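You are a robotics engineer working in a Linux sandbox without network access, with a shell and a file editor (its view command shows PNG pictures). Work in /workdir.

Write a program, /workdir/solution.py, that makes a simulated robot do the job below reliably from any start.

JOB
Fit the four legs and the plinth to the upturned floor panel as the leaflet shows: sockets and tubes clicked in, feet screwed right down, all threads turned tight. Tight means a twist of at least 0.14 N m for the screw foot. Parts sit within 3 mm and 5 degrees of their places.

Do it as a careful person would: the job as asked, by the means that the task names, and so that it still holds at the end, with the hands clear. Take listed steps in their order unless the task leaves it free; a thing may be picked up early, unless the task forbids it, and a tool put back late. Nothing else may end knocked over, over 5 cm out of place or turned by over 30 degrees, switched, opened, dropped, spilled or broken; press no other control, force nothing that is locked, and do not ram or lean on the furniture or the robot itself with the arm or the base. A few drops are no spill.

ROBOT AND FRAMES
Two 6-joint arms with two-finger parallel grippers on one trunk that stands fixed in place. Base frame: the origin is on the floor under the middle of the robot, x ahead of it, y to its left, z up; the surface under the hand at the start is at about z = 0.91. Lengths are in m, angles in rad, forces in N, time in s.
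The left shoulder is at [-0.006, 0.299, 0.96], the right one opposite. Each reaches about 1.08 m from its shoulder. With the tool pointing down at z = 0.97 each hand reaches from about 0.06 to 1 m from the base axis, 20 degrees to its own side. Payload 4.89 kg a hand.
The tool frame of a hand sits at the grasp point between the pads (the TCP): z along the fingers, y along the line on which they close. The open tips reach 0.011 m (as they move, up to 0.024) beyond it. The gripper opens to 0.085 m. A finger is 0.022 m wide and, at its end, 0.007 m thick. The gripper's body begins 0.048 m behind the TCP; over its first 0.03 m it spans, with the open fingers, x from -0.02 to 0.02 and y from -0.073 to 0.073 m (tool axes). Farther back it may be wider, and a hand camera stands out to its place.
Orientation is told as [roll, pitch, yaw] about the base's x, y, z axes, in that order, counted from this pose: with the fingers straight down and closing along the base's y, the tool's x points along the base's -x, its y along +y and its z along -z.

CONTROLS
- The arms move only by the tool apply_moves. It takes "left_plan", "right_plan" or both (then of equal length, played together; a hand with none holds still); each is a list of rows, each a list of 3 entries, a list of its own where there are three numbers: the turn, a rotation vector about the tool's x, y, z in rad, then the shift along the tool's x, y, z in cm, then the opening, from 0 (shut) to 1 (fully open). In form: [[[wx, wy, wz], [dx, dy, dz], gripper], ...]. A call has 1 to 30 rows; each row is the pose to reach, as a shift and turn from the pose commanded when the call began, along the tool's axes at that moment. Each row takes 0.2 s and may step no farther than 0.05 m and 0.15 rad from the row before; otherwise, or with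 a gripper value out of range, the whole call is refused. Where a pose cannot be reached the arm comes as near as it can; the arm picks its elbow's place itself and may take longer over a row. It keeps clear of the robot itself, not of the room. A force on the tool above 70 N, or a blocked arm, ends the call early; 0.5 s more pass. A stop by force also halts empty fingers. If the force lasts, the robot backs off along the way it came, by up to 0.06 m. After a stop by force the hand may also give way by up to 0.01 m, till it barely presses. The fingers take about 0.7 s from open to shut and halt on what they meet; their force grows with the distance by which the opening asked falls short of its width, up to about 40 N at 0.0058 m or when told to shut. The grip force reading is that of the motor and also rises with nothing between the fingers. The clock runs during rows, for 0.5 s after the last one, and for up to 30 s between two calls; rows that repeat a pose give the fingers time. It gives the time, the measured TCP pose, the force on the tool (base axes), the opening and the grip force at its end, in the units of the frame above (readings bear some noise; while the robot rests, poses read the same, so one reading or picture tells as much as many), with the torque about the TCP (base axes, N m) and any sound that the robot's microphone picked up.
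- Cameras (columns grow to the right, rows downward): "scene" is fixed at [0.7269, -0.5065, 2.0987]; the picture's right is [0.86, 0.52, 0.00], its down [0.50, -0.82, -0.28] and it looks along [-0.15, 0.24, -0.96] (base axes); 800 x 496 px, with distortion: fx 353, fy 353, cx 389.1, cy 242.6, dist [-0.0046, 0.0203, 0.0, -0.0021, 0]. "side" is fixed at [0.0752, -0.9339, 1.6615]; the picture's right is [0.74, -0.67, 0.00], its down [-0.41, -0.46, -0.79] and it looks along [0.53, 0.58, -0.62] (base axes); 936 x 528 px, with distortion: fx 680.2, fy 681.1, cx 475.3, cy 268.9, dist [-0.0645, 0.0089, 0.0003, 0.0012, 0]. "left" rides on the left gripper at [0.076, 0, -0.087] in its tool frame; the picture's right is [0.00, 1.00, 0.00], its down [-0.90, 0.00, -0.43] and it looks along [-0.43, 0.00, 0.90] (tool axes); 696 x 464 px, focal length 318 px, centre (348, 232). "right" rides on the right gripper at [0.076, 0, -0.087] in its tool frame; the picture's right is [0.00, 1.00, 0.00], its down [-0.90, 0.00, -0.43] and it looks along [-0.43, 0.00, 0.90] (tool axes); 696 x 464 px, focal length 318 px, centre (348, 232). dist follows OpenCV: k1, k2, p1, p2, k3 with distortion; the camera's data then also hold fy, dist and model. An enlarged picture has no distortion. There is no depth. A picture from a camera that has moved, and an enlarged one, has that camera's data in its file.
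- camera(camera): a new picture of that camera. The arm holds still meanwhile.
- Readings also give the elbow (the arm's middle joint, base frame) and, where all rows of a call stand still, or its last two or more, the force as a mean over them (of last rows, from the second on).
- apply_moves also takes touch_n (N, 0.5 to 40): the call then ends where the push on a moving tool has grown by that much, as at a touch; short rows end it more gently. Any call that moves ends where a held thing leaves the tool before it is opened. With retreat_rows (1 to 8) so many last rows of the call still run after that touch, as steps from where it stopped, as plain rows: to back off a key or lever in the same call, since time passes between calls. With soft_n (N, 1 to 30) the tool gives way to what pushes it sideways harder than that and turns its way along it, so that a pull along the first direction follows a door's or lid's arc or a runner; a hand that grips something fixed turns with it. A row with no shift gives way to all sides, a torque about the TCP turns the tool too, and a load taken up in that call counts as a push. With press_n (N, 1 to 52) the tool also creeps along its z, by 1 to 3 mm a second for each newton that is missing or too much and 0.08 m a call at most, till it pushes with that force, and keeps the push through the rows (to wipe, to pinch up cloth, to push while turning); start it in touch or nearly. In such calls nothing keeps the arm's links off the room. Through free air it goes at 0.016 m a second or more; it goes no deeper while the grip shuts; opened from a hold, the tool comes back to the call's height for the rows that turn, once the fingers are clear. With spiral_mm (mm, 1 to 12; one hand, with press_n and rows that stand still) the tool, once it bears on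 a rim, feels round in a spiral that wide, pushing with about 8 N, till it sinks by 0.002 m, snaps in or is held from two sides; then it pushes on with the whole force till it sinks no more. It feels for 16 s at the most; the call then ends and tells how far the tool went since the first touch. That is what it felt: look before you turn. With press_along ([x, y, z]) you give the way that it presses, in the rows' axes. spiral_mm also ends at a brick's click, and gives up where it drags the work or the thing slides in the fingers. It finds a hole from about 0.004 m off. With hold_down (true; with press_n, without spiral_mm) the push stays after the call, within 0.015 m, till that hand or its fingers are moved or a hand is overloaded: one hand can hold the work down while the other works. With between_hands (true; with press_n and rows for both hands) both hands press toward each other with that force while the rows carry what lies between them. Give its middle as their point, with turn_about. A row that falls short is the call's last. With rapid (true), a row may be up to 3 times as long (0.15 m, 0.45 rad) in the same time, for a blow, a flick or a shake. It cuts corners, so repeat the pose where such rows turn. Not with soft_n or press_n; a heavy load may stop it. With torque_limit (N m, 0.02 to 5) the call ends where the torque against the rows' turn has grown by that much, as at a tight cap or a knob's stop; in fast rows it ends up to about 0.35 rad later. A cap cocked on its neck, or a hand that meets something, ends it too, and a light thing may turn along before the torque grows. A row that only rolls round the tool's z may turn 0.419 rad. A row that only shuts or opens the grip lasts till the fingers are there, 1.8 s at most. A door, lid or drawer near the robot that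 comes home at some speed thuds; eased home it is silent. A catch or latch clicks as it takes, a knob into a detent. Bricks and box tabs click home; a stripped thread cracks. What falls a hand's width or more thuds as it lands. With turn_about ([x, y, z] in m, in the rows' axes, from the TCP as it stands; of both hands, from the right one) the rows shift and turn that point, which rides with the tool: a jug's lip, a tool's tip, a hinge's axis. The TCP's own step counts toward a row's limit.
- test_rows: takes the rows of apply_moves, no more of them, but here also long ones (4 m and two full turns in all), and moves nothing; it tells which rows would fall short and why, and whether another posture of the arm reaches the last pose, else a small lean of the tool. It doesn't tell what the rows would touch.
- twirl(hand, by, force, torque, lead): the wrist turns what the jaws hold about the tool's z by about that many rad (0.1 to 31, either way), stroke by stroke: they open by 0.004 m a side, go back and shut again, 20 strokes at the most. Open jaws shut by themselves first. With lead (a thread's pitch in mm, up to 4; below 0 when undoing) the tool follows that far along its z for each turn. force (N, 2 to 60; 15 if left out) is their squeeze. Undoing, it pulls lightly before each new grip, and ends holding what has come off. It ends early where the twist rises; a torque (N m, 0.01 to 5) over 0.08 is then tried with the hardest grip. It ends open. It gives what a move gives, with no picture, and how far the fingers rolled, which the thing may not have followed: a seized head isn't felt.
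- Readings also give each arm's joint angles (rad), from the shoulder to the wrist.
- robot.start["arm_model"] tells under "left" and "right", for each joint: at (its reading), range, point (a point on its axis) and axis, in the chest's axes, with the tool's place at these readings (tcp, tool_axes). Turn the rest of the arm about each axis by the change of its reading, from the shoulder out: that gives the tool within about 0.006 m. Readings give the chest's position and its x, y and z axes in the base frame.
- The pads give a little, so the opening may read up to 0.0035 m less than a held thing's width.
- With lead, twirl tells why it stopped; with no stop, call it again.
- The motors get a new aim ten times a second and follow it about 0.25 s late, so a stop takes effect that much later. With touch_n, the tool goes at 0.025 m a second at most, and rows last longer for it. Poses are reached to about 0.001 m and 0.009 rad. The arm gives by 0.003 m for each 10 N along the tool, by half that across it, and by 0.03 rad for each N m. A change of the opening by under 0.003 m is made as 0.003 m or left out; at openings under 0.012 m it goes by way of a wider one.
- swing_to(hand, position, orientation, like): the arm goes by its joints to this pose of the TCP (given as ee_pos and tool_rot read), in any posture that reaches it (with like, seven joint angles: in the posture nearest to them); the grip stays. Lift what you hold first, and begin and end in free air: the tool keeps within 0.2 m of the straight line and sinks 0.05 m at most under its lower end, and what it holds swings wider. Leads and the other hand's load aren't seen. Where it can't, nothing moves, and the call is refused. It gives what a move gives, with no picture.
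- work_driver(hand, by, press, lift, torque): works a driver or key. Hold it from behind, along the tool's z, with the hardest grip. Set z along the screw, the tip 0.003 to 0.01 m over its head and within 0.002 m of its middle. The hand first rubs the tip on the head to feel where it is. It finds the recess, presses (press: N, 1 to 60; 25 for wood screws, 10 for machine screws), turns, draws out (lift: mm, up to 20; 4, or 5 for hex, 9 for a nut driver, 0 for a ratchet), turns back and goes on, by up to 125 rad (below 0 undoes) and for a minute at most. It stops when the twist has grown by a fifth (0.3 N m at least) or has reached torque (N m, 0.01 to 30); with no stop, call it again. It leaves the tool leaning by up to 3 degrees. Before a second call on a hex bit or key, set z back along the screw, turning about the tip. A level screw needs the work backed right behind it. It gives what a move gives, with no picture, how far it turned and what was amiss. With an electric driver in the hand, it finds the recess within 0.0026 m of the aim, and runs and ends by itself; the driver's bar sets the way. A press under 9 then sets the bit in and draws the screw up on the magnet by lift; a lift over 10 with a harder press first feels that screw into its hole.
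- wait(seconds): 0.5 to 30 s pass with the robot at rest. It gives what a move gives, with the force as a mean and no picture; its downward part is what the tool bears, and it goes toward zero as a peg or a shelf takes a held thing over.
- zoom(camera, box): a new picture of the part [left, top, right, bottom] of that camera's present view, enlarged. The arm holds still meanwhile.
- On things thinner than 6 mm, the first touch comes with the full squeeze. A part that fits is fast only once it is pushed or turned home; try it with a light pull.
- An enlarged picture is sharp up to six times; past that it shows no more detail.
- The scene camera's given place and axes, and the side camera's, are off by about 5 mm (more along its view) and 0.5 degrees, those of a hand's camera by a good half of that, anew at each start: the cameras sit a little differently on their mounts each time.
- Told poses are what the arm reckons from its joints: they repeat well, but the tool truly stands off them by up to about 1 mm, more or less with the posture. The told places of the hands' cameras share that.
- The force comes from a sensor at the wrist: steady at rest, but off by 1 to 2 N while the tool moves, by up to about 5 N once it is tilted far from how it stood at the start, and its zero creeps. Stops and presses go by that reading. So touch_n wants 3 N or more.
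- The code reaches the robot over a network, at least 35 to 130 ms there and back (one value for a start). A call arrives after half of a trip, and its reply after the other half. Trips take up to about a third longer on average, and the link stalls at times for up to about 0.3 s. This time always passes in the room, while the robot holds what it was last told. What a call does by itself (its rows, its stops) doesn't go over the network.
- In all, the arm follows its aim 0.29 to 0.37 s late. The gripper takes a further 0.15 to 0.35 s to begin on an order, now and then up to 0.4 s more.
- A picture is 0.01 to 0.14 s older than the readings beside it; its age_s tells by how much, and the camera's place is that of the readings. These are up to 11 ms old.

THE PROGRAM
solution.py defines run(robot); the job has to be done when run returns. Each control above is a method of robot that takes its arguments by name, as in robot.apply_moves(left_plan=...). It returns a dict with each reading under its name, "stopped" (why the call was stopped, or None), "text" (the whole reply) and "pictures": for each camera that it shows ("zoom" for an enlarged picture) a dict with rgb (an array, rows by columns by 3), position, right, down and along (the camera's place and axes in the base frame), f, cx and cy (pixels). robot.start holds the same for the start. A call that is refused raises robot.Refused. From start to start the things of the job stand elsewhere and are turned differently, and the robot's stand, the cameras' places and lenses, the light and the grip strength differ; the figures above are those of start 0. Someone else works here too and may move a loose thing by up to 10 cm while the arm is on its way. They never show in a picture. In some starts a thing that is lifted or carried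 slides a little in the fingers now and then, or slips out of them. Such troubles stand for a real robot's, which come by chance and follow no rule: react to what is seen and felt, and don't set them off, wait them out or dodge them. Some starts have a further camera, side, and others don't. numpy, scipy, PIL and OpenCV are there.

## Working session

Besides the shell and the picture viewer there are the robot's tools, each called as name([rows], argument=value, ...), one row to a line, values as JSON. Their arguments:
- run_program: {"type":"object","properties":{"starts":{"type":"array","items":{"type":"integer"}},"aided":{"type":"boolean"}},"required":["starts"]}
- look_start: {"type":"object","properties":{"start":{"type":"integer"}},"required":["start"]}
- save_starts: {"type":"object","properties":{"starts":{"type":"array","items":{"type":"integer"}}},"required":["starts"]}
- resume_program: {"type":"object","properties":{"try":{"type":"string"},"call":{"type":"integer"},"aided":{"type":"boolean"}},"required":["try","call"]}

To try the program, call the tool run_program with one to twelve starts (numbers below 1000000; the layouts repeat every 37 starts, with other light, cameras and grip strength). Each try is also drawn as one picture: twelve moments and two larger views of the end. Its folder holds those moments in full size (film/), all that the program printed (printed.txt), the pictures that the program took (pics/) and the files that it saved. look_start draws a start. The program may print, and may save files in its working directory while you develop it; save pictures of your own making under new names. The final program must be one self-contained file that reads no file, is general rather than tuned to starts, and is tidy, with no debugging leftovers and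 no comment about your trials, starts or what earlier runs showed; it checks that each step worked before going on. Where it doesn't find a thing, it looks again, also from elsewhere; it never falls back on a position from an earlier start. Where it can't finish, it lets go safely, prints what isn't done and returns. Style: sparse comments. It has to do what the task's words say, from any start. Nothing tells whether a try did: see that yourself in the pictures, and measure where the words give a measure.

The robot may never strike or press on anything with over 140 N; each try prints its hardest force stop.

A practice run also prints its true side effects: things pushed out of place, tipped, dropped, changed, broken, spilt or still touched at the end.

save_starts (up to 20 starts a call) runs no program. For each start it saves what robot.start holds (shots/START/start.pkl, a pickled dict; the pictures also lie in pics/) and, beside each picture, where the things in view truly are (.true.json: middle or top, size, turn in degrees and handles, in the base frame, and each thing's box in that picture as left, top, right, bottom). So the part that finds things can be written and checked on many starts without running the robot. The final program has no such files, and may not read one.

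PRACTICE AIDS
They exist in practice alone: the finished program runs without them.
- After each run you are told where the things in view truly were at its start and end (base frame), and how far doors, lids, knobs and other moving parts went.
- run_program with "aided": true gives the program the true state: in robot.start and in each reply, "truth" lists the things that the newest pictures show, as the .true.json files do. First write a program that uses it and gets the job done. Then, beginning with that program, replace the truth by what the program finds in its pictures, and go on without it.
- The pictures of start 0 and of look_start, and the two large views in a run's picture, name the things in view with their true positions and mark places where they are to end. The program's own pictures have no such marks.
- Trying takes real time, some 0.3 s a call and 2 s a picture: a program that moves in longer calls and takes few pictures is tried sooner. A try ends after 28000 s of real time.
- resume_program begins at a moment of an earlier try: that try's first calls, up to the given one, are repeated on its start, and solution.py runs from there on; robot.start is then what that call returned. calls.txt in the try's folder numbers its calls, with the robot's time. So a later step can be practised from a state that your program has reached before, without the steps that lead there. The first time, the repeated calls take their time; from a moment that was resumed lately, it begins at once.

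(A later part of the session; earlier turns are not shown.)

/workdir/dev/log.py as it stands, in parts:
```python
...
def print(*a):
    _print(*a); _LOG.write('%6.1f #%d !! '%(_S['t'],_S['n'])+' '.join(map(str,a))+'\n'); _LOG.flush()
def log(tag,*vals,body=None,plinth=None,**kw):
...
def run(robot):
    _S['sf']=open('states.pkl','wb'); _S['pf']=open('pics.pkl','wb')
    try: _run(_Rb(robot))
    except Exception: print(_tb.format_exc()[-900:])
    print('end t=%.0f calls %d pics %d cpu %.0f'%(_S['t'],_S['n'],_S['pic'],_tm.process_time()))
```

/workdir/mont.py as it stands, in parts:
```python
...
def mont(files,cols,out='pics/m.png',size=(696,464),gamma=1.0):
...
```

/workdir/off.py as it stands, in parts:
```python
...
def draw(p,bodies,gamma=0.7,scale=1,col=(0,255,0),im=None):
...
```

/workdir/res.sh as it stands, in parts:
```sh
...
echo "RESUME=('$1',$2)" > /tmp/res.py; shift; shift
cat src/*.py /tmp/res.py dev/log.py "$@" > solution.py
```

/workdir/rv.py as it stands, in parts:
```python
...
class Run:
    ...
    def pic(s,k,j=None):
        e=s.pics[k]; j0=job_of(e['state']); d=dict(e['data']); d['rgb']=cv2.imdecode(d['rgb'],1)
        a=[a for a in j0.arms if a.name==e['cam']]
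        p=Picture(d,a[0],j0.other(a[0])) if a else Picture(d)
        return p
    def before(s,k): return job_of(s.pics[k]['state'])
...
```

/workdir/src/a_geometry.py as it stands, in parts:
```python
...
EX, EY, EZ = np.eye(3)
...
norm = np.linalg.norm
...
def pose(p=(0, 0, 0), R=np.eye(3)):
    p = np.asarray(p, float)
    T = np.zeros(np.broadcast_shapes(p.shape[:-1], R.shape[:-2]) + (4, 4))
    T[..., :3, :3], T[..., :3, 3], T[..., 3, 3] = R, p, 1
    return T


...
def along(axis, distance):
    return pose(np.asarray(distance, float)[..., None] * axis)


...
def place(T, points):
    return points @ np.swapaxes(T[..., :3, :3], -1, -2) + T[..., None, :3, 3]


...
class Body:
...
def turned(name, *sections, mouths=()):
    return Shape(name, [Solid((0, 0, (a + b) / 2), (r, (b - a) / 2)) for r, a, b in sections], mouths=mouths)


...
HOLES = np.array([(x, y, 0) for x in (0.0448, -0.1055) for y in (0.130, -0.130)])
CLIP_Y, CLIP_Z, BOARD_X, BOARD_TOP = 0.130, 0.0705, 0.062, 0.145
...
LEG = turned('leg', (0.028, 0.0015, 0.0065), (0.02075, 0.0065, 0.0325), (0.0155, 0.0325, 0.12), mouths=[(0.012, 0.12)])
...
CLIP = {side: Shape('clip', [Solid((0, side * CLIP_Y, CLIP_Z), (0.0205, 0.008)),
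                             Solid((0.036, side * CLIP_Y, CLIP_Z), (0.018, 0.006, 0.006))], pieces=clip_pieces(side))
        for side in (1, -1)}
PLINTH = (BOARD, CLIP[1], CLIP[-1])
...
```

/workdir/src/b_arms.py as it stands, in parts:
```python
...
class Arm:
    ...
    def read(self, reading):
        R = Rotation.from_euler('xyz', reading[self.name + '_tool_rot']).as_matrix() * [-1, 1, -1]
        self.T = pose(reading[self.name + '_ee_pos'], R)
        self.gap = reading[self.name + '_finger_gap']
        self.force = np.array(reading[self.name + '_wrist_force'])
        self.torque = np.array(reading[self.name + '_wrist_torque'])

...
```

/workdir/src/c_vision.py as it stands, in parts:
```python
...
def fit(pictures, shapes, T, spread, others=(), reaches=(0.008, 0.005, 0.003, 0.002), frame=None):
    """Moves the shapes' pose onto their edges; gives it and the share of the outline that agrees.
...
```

```bash
cd /workdir; ./lg.sh 020_start3 020_start8 020_start28 020_start0 | cut -c1-170 | head -120
```

```text
== 020_start3
  73.0 #47 p22 plinth 0.49 [0.9, 0.1, 0.92] [-0.3, 0.1, -177.6] ERR [-1.6, -0.8, 0.2] yaw -267.6/93.0 tilt 0
 127.6 #62 p27 in hand 0.67 [-2.01, -2.28, 1.21] [0.0, 7.2, 0.0] ERR [0.0, -2.1, -2.0] tilt 7.0/2
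 132.3 #65 p27 lowered 10 [-0.1, -1.1, 7.5] [0.7, -0.8, 0.3]
 136.1 #66 p27 lowered None [0.26, -1.15, -1.15] [0.3, -0.8, 1.1]
 223.9 #109 p36 lowered 10 [-0.02, -0.11, 1.6] [0.5, 0.3, 1.0]
 256.8 #128 p41 make way [0.0, -1.0, 0.0] [30.0, 30.0, 30.0] 26.0
 413.4 #201 p56 lowered 10 [-0.17, 0.24, 1.88] [0.5, -0.1, 2.2]
 435.4 #213 p59 before 0.91 3.8
 495.7 #243 p67 plinth 0.53 [0.9, 0.1, 0.92] [-1.4, 0.2, -177.5] ERR [-1.4, -1.5, -0.5] yaw -267.5/93.0 tilt 0
 495.7 #243 p67 turn left 20.0 [0.0, -0.0, 0.0] [-0.07, 0.1] 48
 511.6 #249 p68 pinched 16.0 [1.4, -0.1, -0.6] [-0.03, -0.15, -0.05]
 527.1 #254 p68 stood [-0.15, -0.28, 0.24] [-0.9, 0.1, -5.9] [0.18, -0.04, -0.03]
 557.0 #271 p74 plinth 0.6 [0.57, 0.08, 0.94] [0.0, 0.3, -6.1] ERR [0.0, -1.0, -1.4] yaw -96.1/-96.0 tilt 0
 579.0 #280 !! Trying again: a move was refused: row 1 steps farther than a row can; nothing moved.
 607.1 #296 p82 plinth 0.61 [0.57, 0.08, 0.94] [0.0, 0.3, -6.1] ERR [0.2, -1.1, -1.4] yaw -96.1/-96.0 tilt 0
 628.1 #305 !! Trying again: a move was refused: row 1 steps farther than a row can; nothing moved.
 653.5 #321 p90 plinth 0.6 [0.57, 0.08, 0.94] [-0.0, 0.3, -6.2] ERR [0.2, -1.0, -1.3] yaw -96.2/-96.0 tilt 0
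 675.4 #330 !! Trying again: a move was refused: row 1 steps farther than a row can; nothing moved.
 702.8 #346 p98 plinth 0.61 [0.57, 0.08, 0.94] [0.0, 0.4, -6.2] ERR [0.3, -0.9, -1.6] yaw -96.2/-96.0 tilt 0
 724.6 #355 !! Trying again: a move was refused: row 1 steps farther than a row can; nothing moved.
 752.6 #371 p106 plinth 0.6 [0.57, 0.08, 0.94] [0.0, 0.4, -6.1] ERR [0.1, -1.0, -1.5] yaw -96.1/-96.0 tilt 0
 774.3 #380 !! Trying again: a move was refused: row 1 steps farther than a row can; nothing moved.
 776.7 #381 !! Traceback (most recent call last):
  File "solution.py", line 1944, in run
    try: _run(_Rb(robot))
         ~~~~^^^^^^^^^^^^
  File "solution.py", line 1873, in run
    job.persist(job.advance_plinth, lambda: job.plinth_fitted, 5)
    ~~~~~~~~~~~^^^^^^^^^^^^^^^^^^^^^^^^^^^^^^^^^^^^^^^^^^^^^^^^^^
  File "solution.py", line 1850, in persist
    raise Mishap('too many tries')
<run_path>.Mishap: too many tries

 776.7 #381 !! end t=777 calls 381 pics 108 cpu 58
== 020_start8
  75.7 #47 p22 plinth 0.42 [1.01, 0.03, 0.91] [1.5, -0.3, 178.9] ERR [-2.5, 0.9, -0.7] yaw 88.9/89.0 tilt 0
 107.9 #54 p25 before 0.12 1.11
 107.9 #54 !! Trying again: a socket is not where it was.
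 220.4 #110 p41 lowered 10 [0.3, -0.8, 8.3] [-0.3, -0.4, 0.8]
 223.8 #111 p41 lowered None [-0.28, -1.36, -0.83] [0.0, -0.6, 1.2]
 409.4 #201 p61 lowered 10 [-0.1, 0.4, 3.1] [-0.7, -0.4, 1.6]
 550.8 #265 p77 plinth 0.46 [1.01, 0.03, 0.91] [1.2, -0.3, 178.8] ERR [-2.4, 1.9, -0.1] yaw 88.9/89.0 tilt 0
 550.8 #265 p77 turn left 20.0 [-0.0, 21.0, 0.0] [-0.07, 0.1] 52
 561.9 #268 p78 standing 0.4 [-0.03, 1.57, -0.31] [-0.01, -0.0, -0.05] ERR [-2.4, 3.5, -0.4] yaw 88.8/89.0 tilt 0
 570.5 #271 p78 pinched 16.0 [-0.6, -0.3, 3.2] [0.0, -0.29, 0.17]
 586.5 #276 p78 stood [0.5, -0.4, 7.1] [-0.1, -0.2, -5.3] [-0.02, 0.0, 0.02]
 607.6 #291 p84 plinth 0.09 [0.53, 0.07, 0.94] [0.3, -0.2, -19.9] ERR [-42.2, -46.1, 6.6] yaw -109.9/-90.0 tilt 0
 632.7 #301 p88 plinth 0.18 [0.72, 0.01, 0.93] [1.37, 1.04, -0.66] ERR [149.6, -93.5, -8.6] yaw -90.6/-90.0 tilt 0
 652.6 #311 p92 plinth 0.13 [0.7, 0.01, 0.93] [0.0, 2.4, 176.9] ERR [71.6, -85.8, -6.0] yaw 87.0/-90.0 tilt 0
 652.6 #311 !! Trying again: the plinth was not found standing.
 675.6 #325 p98 plinth 0.09 [0.53, 0.07, 0.94] [-0.2, -0.6, -20.2] ERR [-42.0, -41.2, 5.5] yaw -110.2/-90.0 tilt 0
 700.9 #335 p102 plinth 0.13 [0.71, -0.03, 0.92] [1.12, -0.78, -0.82] ERR [138.9, -137.2, -14.5] yaw -90.8/-90.0 tilt 0
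 721.4 #345 p106 plinth 0.12 [0.71, 0.02, 0.93] [-0.0, 0.7, 178.5] ERR [77.7, -86.1, -10.2] yaw 88.5/-90.0 tilt 0
 721.4 #345 !! Trying again: the plinth was not found standing.
 748.1 #359 p112 plinth 0.09 [0.53, 0.07, 0.94] [-0.1, -0.7, -20.2] ERR [-42.9, -45.4, 7.9] yaw -110.2/-90.0 tilt 0
 774.2 #369 p116 plinth 0.12 [0.72, 0.02, 0.93] [1.22, 0.62, -0.65] ERR [149.6, -87.7, -7.0] yaw -90.6/-90.0 tilt 0
 793.1 #379 p120 plinth 0.14 [0.58, 0.06, 0.93] [0.47, -0.19, 2.87] ERR [7.7, -44.1, -1.4] yaw -87.1/-90.0 tilt 0
 793.1 #379 !! Trying again: the plinth was not found standing.
 817.7 #393 p126 plinth 0.09 [0.53, 0.07, 0.94] [-0.1, -0.7, -19.9] ERR [-42.4, -42.9, 6.0] yaw -109.9/-90.0 tilt 0
 842.7 #403 p130 plinth 0.18 [0.72, 0.01, 0.93] [1.27, 1.08, -0.67] ERR [149.5, -93.5, -8.6] yaw -90.7/-90.0 tilt 0
 861.4 #413 p134 plinth 0.14 [0.58, 0.06, 0.93] [0.59, 0.09, 2.8] ERR [7.7, -45.5, -1.9] yaw -87.2/-90.0 tilt 0
 861.4 #413 !! Trying again: the plinth was not found standing.
 886.2 #427 p140 plinth 0.09 [0.53, 0.07, 0.94] [-0.1, -0.5, -20.3] ERR [-43.1, -45.3, 7.6] yaw -110.3/-90.0 tilt 0
 914.5 #437 p144 plinth 0.13 [0.71, -0.03, 0.92] [0.98, -0.58, -0.83] ERR [139.7, -136.5, -14.6] yaw -90.8/-90.0 tilt 0
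 934.3 #447 p148 plinth 0.12 [0.7, 0.02, 0.93] [1.5, 1.8, 177.5] ERR [70.2, -86.1, -6.5] yaw 87.5/-90.0 tilt 0
 934.3 #447 !! Trying again: the plinth was not found standing.
 934.3 #447 !! Traceback (most recent call last):
  File "solution.py", line 1944, in run
    try: _run(_Rb(robot))
         ~~~~^^^^^^^^^^^^
  File "solution.py", line 1873, in run
    job.persist(job.advance_plinth, lambda: job.plinth_fitted, 5)
    ~~~~~~~~~~~^^^^^^^^^^^^^^^^^^^^^^^^^^^^^^^^^^^^^^^^^^^^^^^^^^
  File "solution.py", line 1850, in persist
    raise Mishap('too many tries')
<run_path>.Mishap: too many tries

 934.3 #447 !! end t=934 calls 447 pics 148 cpu 66
== 020_start28
  95.7 #52 p22 plinth 0.49 [1.07, -0.13, 0.92] [0.9, -0.4, 175.9] ERR [-0.8, 0.5, -1.1] yaw 85.9/86.0 tilt 0
 228.5 #105 p34 STOP stopped in row 3 (left hand): the held thing left the tool; the commanded pose is now the measured one
 228.5 #105 !! Trying again: a socket slipped from the fingers.
 401.8 #187 p55 lowered 10 [0.23, 0.6, 2.51] [0.9, 0.2, 2.0]
 538.6 #242 p65 lowered 10 [-0.42, -1.01, 2.85] [-2.0, -1.5, 1.0]
 594.6 #267 p70 lowered 10 [0.21, 0.1, 2.0] [-0.3, 0.4, 2.0]
 648.6 #290 p76 plinth 0.34 [1.08, -0.13, 0.91] [1.0, -4.4, 176.3] ERR [0.5, 0.0, -8.0] yaw 86.4/86.0 tilt 0
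 648.6 #290 p76 turn right 35.0 [0.0, 28.0, -0.0] [0.16, 0.0] 10
 659.1 #293 p77 standing 0.32 [1.99, 0.14, 0.2] [0.02, -0.03, 0.23] ERR [2.5, 0.1, -7.8] yaw 86.6/86.0 tilt 0
 669.0 #296 p77 pinched 16.0 [0.8, -0.3, 1.8] [-0.16, -0.04, 0.28]
 676.9 #300 p77 stood [0.0, 0.0, -6.0] [0.7, -1.8, -1.7] [0.31, 0.03, 0.1]
 714.6 #318 p83 plinth 0.4 [0.95, -0.14, 0.93] [1.6, -1.2, 179.8] ERR [-0.9, 0.6, -5.0] yaw 89.8/90.0 tilt 0
 714.6 #318 p83 turn right 54.0 [-0.0, -0.0, 0.0] [0.02, 0.05] 21
 731.8 #322 !! Trying again: the board could not be reached.
 769.7 #339 p90 plinth 0.44 [0.95, -0.15, 0.93] [0.1, -0.3, 179.9] ERR [-1.5, 0.1, -2.5] yaw 89.9/90.0 tilt 0
 769.7 #339 p90 turn right 45.0 [0.0, -0.0, 0.0] [0.02, 0.05] 25
 789.3 #345 p91 pinched 16.0 [1.4, -1.3, 2.0] [0.03, -0.12, 0.1]
 792.0 #346 p91 STOP stopped in row 8 (right hand): the held thing left the tool; the commanded pose is now the measured one
 792.0 #346 !! Trying again: the plinth slipped from the fingers.
 833.6 #364 p97 plinth 0.14 [0.92, -0.15, 0.97] [1.0, -1.1, 171.5] ERR [-32.7, 3.8, 36.8] yaw 81.5/90.0 tilt 0
 861.3 #374 p101 plinth 0.17 [0.97, -0.14, 0.92] [0.1, 0.1, -173.5] ERR [23.5, 7.6, -15.5] yaw -263.5/90.0 tilt 0
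 885.0 #385 p105 plinth 0.4 [0.95, -0.15, 0.93] [-1.4, 0.1, 179.4] ERR [-0.5, 1.6, -2.4] yaw 89.4/90.0 tilt 0
 885.0 #385 p105 turn right 45.0 [-0.0, 0.0, -0.0] [0.02, 0.05] 21
 898.2 #388 p106 standing 0.45 [0.13, -0.15, -0.16] [0.0, -0.02, 0.09] ERR [-0.3, 1.4, -2.6] yaw 89.5/90.0 tilt 0
 903.8 #391 p106 pinched 16.0 [-0.6, -1.1, 1.9] [-0.03, 0.06, -0.02]
 913.5 #395 p106 stood [0.93, -1.33, 1.24] [0.2, -1.9, -0.8] [-0.01, 0.0, 0.18]
 947.2 #413 p112 plinth 0.44 [0.8, -0.1, 0.93] [0.4, 0.1, 179.5] ERR [-1.3, 0.3, -1.6] yaw 89.5/90.0 tilt 0
 947.2 #413 p112 turn right 0.26 [0.0, -0.0, -0.0] [-0.07, -0.1] 51
 953.2 #415 p113 standing 0.39 [-0.34, 0.16, 0.2] [0.01, 0.0, 0.14] ERR [-1.7, 0.4, -1.4] yaw 89.7/90.0 tilt 0
 958.1 #418 p113 pinched 16.0 [2.1, -0.4, 0.8] [0.24, -0.02, 0.04]
 975.1 #423 p113 stood [0.46, -0.63, -2.58] [0.9, 0.2, -4.1] [0.0, 0.16, 0.0]
1011.0 #441 p119 plinth 0.64 [0.72, -0.25, 0.93] [-0.11, 0.3, -0.12] ERR [-0.5, -0.3, -2.5] yaw -90.1/-90.0 tilt 0
1045.0 #456 p123 make way [-0.58, 0.58, 0.58] [9.2, 16.4, 30.0] -1.27
1058.7 #463 p125 plinth on 0.71 [1.2, -0.4, -3.7] [0.21, 0.27, 0.13] 2.58 ERR [0.4, 1.1, -3.4] yaw -89.8/-90.0 tilt 0
1072.2 #468 !! Trying again: a foot cannot be gripped as it lies.
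1074.4 #469 p127 TEXT left hand out of reach, approached as far as the arm can: row 3 (row 3: joint 3 at its end (1 is at the shoulder); short by 0.009 m and 0.0 rad)
1074.4 #469 p127 make way [0.0, 1.0, 0.0] [30.0, 30.0, 30.0] -1000.0
1213.7 #542 !! Trying again: there is no room for both hands at a leg.
1245.9 #565 !! Trying again: there is no room for both hands at a leg.
1278.7 #588 !! Trying again: there is no room for both hands at a leg.
```

```bash
cd /workdir; python - <<'E'
s=open('dev/log.py').read()
s=s.replace("except Exception: print(_tb.format_exc()[-900:])","except Mishap as m: print('GAVE UP',m)\n    except Exception: print(_tb.format_exc()[-500:])")
open('dev/log.py','w').write(s)
E
awk '$1>300 && $1<800' runs/020_start0/log.txt | grep -v -E ' (press|panel|in hand|TEXT heard|lowered|target|listed)' | cut -c1-175 | head -42; python rv.py 020_start8 25 >/dev/null; cp pics/m.png pics/m0.png; P=$(grep -E "before 0\.[0-3]|before .* [4-9]\.[0-9]+$" runs/020_start0/log.txt | awk '{print substr($3,2)}' | head -2); echo $P; python rv.py 020_start0 $P; python -c "
import cv2,numpy as np
a=cv2.imread('pics/m.png');b=cv2.imread('pics/m0.png');cv2.imwrite('pics/m.png',np.hstack([a[:533],b[:533,:800]]))"
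```

```text
 302.3 #150 p45 gripped 31.4
 342.8 #169 p49 inspect tube 0.78 [-0.59, -1.33, -0.34] ERR [-0.6, -0.1, -0.5] tilt 90.8/90
 342.8 #169 p49 plan 1.33 0.4 -91.2 [83.3, -14.7, 20.0, -0.7]
 345.7 #171 p50 before 0.8 5.6
 345.7 #171 !! Trying again: a tube is not where it was.
 386.8 #191 p58 inspect tube 0.78 [1.01, -1.32, 1.59] ERR [-1.4, 0.4, 1.7] tilt 88.6/90
 386.8 #191 p58 plan 1.65 9.3 79.6 [102.5, 13.5, 20.0, -0.5]
 391.9 #193 p59 before 0.88 0.33
 397.0 #195 p59 gripped 31.4
 439.7 #214 p63 inspect tube 0.72 [-1.15, 2.52, -1.77] ERR [-2.0, 3.4, -1.6] tilt 89.0/90
 439.7 #214 p63 plan 1.74 24.6 64.4 [94.6, 16.0, 20.0, -0.6]
 447.5 #217 p64 before 0.84 4.6
 447.5 #217 !! Trying again: a tube is not where it was.
 488.6 #236 p72 inspect tube 0.73 [1.19, -0.13, 1.18] ERR [-0.1, 0.6, 1.1] tilt 92.5/90
 488.6 #236 p72 plan 2.35 34.6 -57.9 [100.0, -15.0, 20.0, 0.0]
 492.9 #238 p73 before 0.68 4.5
 492.9 #238 !! Trying again: a tube is not where it was.
 532.0 #257 p81 inspect tube 0.65 [0.38, 0.47, -0.05] ERR [-0.9, 1.3, 0.9] tilt 92.8/90
 532.0 #257 p81 plan 2.41 58.5 34.3 [87.4, 9.8, 20.0, 0.5]
 539.8 #260 p82 before 0.78 4.9
 539.8 #260 !! Trying again: a tube is not where it was.
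 580.2 #279 p90 inspect tube 0.68 [0.07, 0.27, -1.4] ERR [-0.3, 0.4, 0.9] tilt 88.6/90
 580.2 #279 p90 plan 2.55 15.7 -90.0 [89.4, -19.4, 20.0, 0.5]
 584.7 #281 p91 before 0.8 1.02
 589.8 #283 p91 gripped 32.6
 637.0 #303 p95 inspect tube 0.76 [-0.29, -0.5, -1.25] ERR [-1.2, 0.6, -0.8] tilt 90.3/90
 637.0 #303 p95 plan 2.88 11.1 79.4 [82.2, 16.2, 20.0, 0.1]
 644.8 #306 p96 before 0.82 1.26
 649.2 #308 p96 gripped 31.4
 712.5 #338 p104 plinth 0.59 [0.82, -0.03, 0.92] [-0.2, 0.4, 7.1] ERR [-0.5, -0.1, -1.0] yaw -82.9/-83.0 tilt 0
 728.1 #344 p106 standing 0.6 [0.85, 1.73, -0.48] [0.51, 0.53, -0.43] ERR [1.1, 0.9, -1.8] yaw -83.4/-83.0 tilt 0
 733.4 #346 p106 gripped [42.2, 41.4] [-0.6, -1.1, -1.6] [-1.9, -1.0, -2.0]
 737.4 #349 p108 hangs 0.69 [-0.9, -0.2, -3.4] [-0.05, -0.42, 0.04] ERR [0.2, 0.6, -4.2] yaw -89.4/-89.0 tilt 0
 737.4 #349 p108 top 0.25 [1.98, -1.12]
 737.4 #349 p108 top 0.27 [1.98, -0.03]
 740.5 #351 p108 slid 60.6 [-0.6, -1.5, -5.0] [-1.3, 2.4, -5.7]
 742.2 #352 p108 slid 55.8 [-0.3, -5.8, -3.1] [-2.2, 3.4, -4.4]
 743.3 #355 p110 hangs 0.67 [-0.53, 1.17, -0.85] [-0.01, 0.06, -0.35] ERR [0.6, 0.8, -3.9] yaw -89.7/-89.0 tilt 1
 743.3 #355 p110 top 0.27 [2.74, -0.62]
 743.3 #355 p110 top 0.26 [2.33, -0.68]
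 746.0 #357 p110 slid 63.3 [-1.1, -4.2, -4.6] [-0.8, 2.4, -5.4]
 748.0 #358 p110 slid 54.8 [-1.4, -5.9, -1.5] [-0.4, 5.1, -4.4]
50 64
```

View /workdir/pics/m.png

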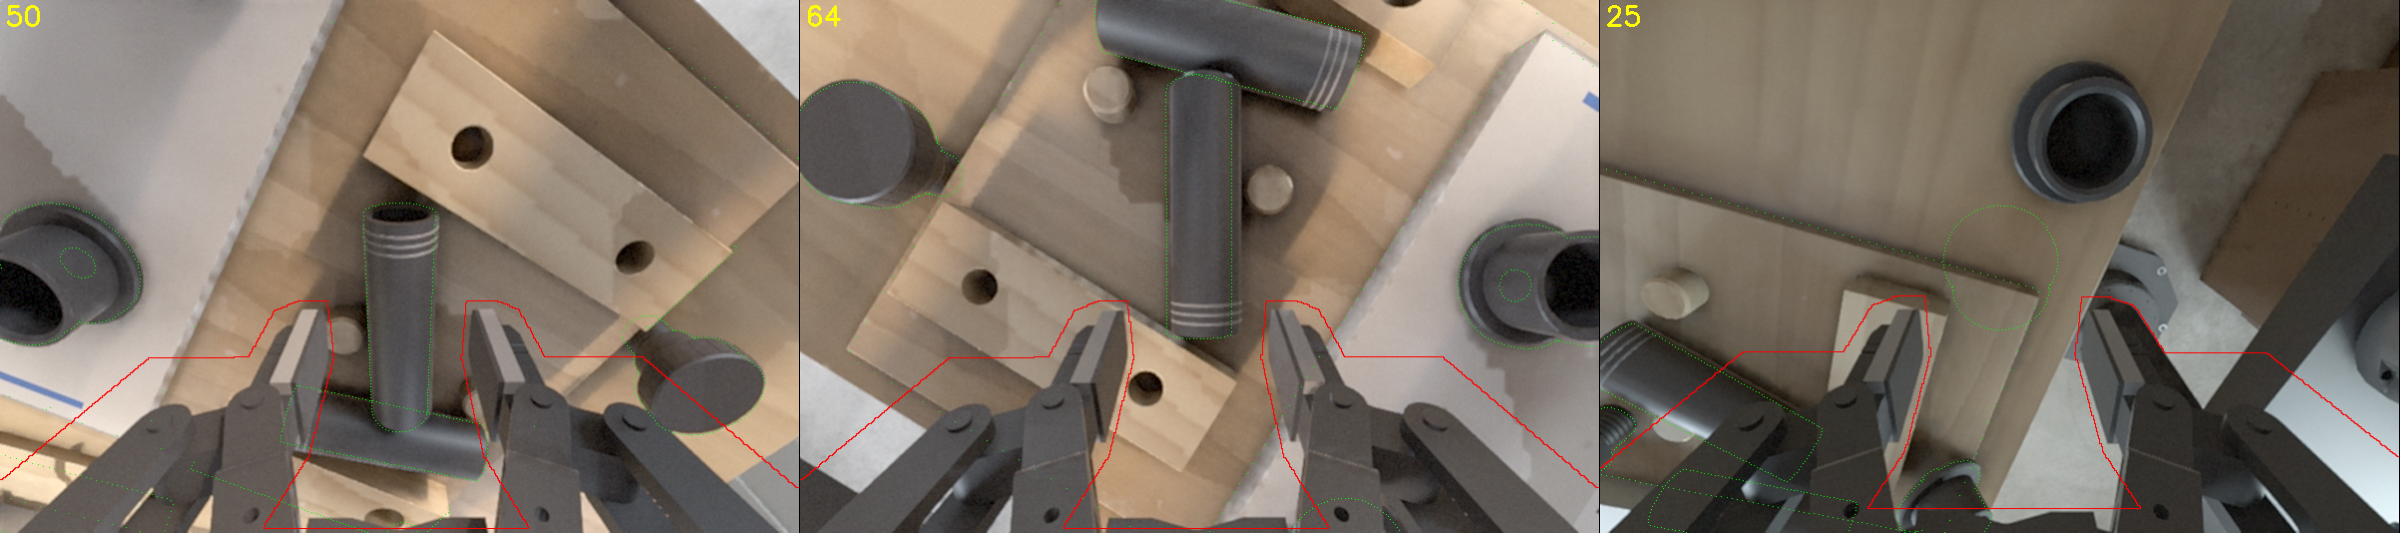

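```bash
cd /workdir; awk '$1>748 && $1<790' runs/020_start0/log.txt | cut -c1-130 | grep -v hangs; cat > t_ring.py <<'E'
from rv import *
ims=[]
for a in sys.argv[1:]:
  name,ks=a.split(':'); r=Run(name)
  for k in map(int,ks.split(',')):
    j=r.before(k); P=[r.pic(k),r.pic(k+1)]
    frame=j.plinth@along(EZ,CLIP_Z)
    T,a=fit(P,PLINTH,j.plinth,(.002,.001,.001,.002,.08,.008),(),(.006,.004,.002,.0015),frame)
    tr=[t for t in r.pics[k+1]['truth']+r.pics[k]['truth'] if t['name']=='leg tube']; pl=[t for t in r.pics[k]['truth'] if t['name']=='plinth board'][0]
    print(name,k,'plinth err',(1e3*(place(T,np.array([[.0285,0,.0725]]))[0]-pl['centre'])).round(1),'prior',(1e3*(place(j.plinth,np.array([[.0285,0,.0725]]))[0]-pl['centre'])).round(1))
    for h,(p,arm) in enumerate(zip(P,j.arms)):
        leg=j.panel@pose(HOLES[h]); out=[]; t0=min(tr,key=lambda t:norm(t['centre']-leg[:3,3]))['centre'][:2]
        for shapes in ([LEG],[turned('l',(0.028, 0.0015, 0.0065),(0.0155, 0.0325, 0.12))],[turned('l',(0.0155, 0.116, 0.12))],[turned('l',(0.0155, 0.116, 0.12),mouths=[(.0125,.12)])]):
            t,b=fit([p],shapes,leg,(.003,.003,0,0,0,0),[Body(CLIP[arm.side],T)],(.005,.003,.002,.001))
            out.append((round(float(b),2),(1e3*(t[:2,3]-t0)).round(1).tolist()))
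            if shapes[0] is LEG: tt=t
        print('   ',arm.name,*out)
        im=draw(p,[Body(CLIP[arm.side],T),Body(LEG,tt)],gamma=.5,scale=2); ims.append(im[400:800,500:900])
mont(ims,4,size=(400,400))
E
grep -m1 hangs runs/020_start28/log.txt; python t_ring.py 020_start0:107,109 020_start28:122 019_start4:9,11,13
```

```text
 749.1 #361 p112 top 0.25 [2.42, -0.53]
 749.1 #361 p112 top 0.26 [2.64, 0.53]
 752.5 #363 p112 slid 55.2 [1.5, -4.8, -1.7] [-3.6, 2.3, -5.7]
 753.7 #364 p112 slid 54.9 [0.9, -4.9, -1.8] [-1.9, 1.9, -5.1]
 754.9 #367 p114 top 0.23 [1.53, -0.43]
 754.9 #367 p114 top 0.28 [2.91, 0.72]
 756.1 #370 p116 top 0.27 [1.09, -1.31]
 756.1 #370 p116 top 0.26 [2.43, 0.69]
 759.2 #372 p116 slid 61.8 [-0.3, -2.1, -3.8] [-1.9, 2.3, -5.2]
 760.9 #373 p116 slid 56.0 [0.2, -2.7, -1.5] [0.6, 4.4, -4.3]
 762.0 #376 p118 top 0.27 [1.47, 0.76]
 762.0 #376 p118 top 0.32 [2.09, 1.29]
 763.3 #379 p120 top 0.25 [0.71, 0.28]
 763.3 #379 p120 top 0.26 [1.85, 0.65]
 766.8 #381 p120 slid 56.0 [1.9, -4.9, -0.6] [-2.1, 3.4, -3.4]
 768.1 #382 p120 slid 55.8 [0.7, -6.5, -1.4] [-2.3, 4.0, -3.2]
 769.2 #385 p122 top 0.27 [2.05, -0.39]
 769.2 #385 p122 top 0.23 [1.76, 0.37]
 770.4 #388 p124 top 0.24 [0.09, 0.55]
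 770.4 #388 p124 top 0.27 [1.89, 0.95]
 773.9 #390 p124 slid 56.1 [1.6, -5.2, -1.3] [-3.1, 3.1, -3.5]
 775.1 #391 p124 slid 56.0 [0.1, -5.6, -1.2] [-2.1, 2.2, -3.0]
 776.3 #392 !! Trying again: a move was refused: row 1 steps farther than a row can; nothing moved.
1035.2 #452 p123 hangs 0.73 [-1.25, -0.21, -2.5] [0.03, 0.71, -0.32] ERR [-0.5, -0.7, -3.6] yaw -90.4/-90.0 tilt 1
020_start0 107 plinth err [ 0.2  0.6 -4.2] prior [ 1.2  0.8 -1. ]
    left (0.25, [-9.7, -2.7]) (0.23, [-11.6, -3.3]) (0.66, [-6.4, -1.4]) (0.3, [-9.3, -1.9])
    right (0.27, [-7.0, -1.6]) (0.22, [-6.8, -1.7]) (0.47, [-3.1, -2.8]) (0.32, [-5.2, 0.2])
020_start0 109 plinth err [ 0.6  0.8 -3.9] prior [ 1.2 -0.2 -3. ]
    left (0.27, [-9.0, -2.2]) (0.23, [-11.6, -2.3]) (0.22, [-10.5, -3.4]) (0.3, [-8.5, -1.1])
    right (0.26, [-6.6, -2.2]) (0.21, [-6.4, -2.3]) (0.5, [-3.0, -2.1]) (0.27, [-5.5, -0.3])
020_start28 122 plinth err [ 0.5 -0.7 -3.6] prior [ 1.7 -0.3 -0.8]
    left (0.6, [-0.7, -0.3]) (0.65, [-0.4, -0.0]) (0.48, [-0.1, -0.1]) (0.56, [-1.5, 1.0])
    right (0.39, [-0.8, 0.5]) (0.65, [-0.9, 0.5]) (0.64, [-0.9, 0.5]) (0.5, [-0.9, 0.4])
019_start4 9 plinth err [ 1.3 -0.4 -1.5] prior [ 3.2  0.4 -1. ]
    left (0.59, [-0.8, -1.4]) (0.7, [-1.1, -1.3]) (0.67, [-1.2, -1.2]) (0.57, [-0.9, -0.9])
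    right (0.55, [0.1, -1.6]) (0.76, [0.1, -1.7]) (0.56, [-4.1, -1.3]) (0.5, [-0.9, -1.9])
019_start4 11 plinth err [ 2.1 -0.4 -2.4] prior [ 2.1  0.4 -2. ]
    left (0.61, [-0.7, -1.3]) (0.71, [-1.0, -1.3]) (0.6, [-1.3, -1.2]) (0.52, [-1.0, -0.3])
    right (0.57, [0.1, -1.6]) (0.74, [0.2, -1.6]) (0.39, [-1.2, -1.9]) (0.39, [-1.4, -1.8])
019_start4 13 plinth err [ 1.7 -1.3 -1.7] prior [ 2.7 -0.9 -1. ]
    left (0.56, [-0.6, -1.6]) (0.74, [-0.9, -1.6]) (0.65, [-1.1, -1.4]) (0.54, [-1.1, -0.8])
    right (0.55, [0.1, -1.9]) (0.74, [0.2, -2.0]) (0.43, [0.2, -1.9]) (0.44, [-1.0, -2.2])
```

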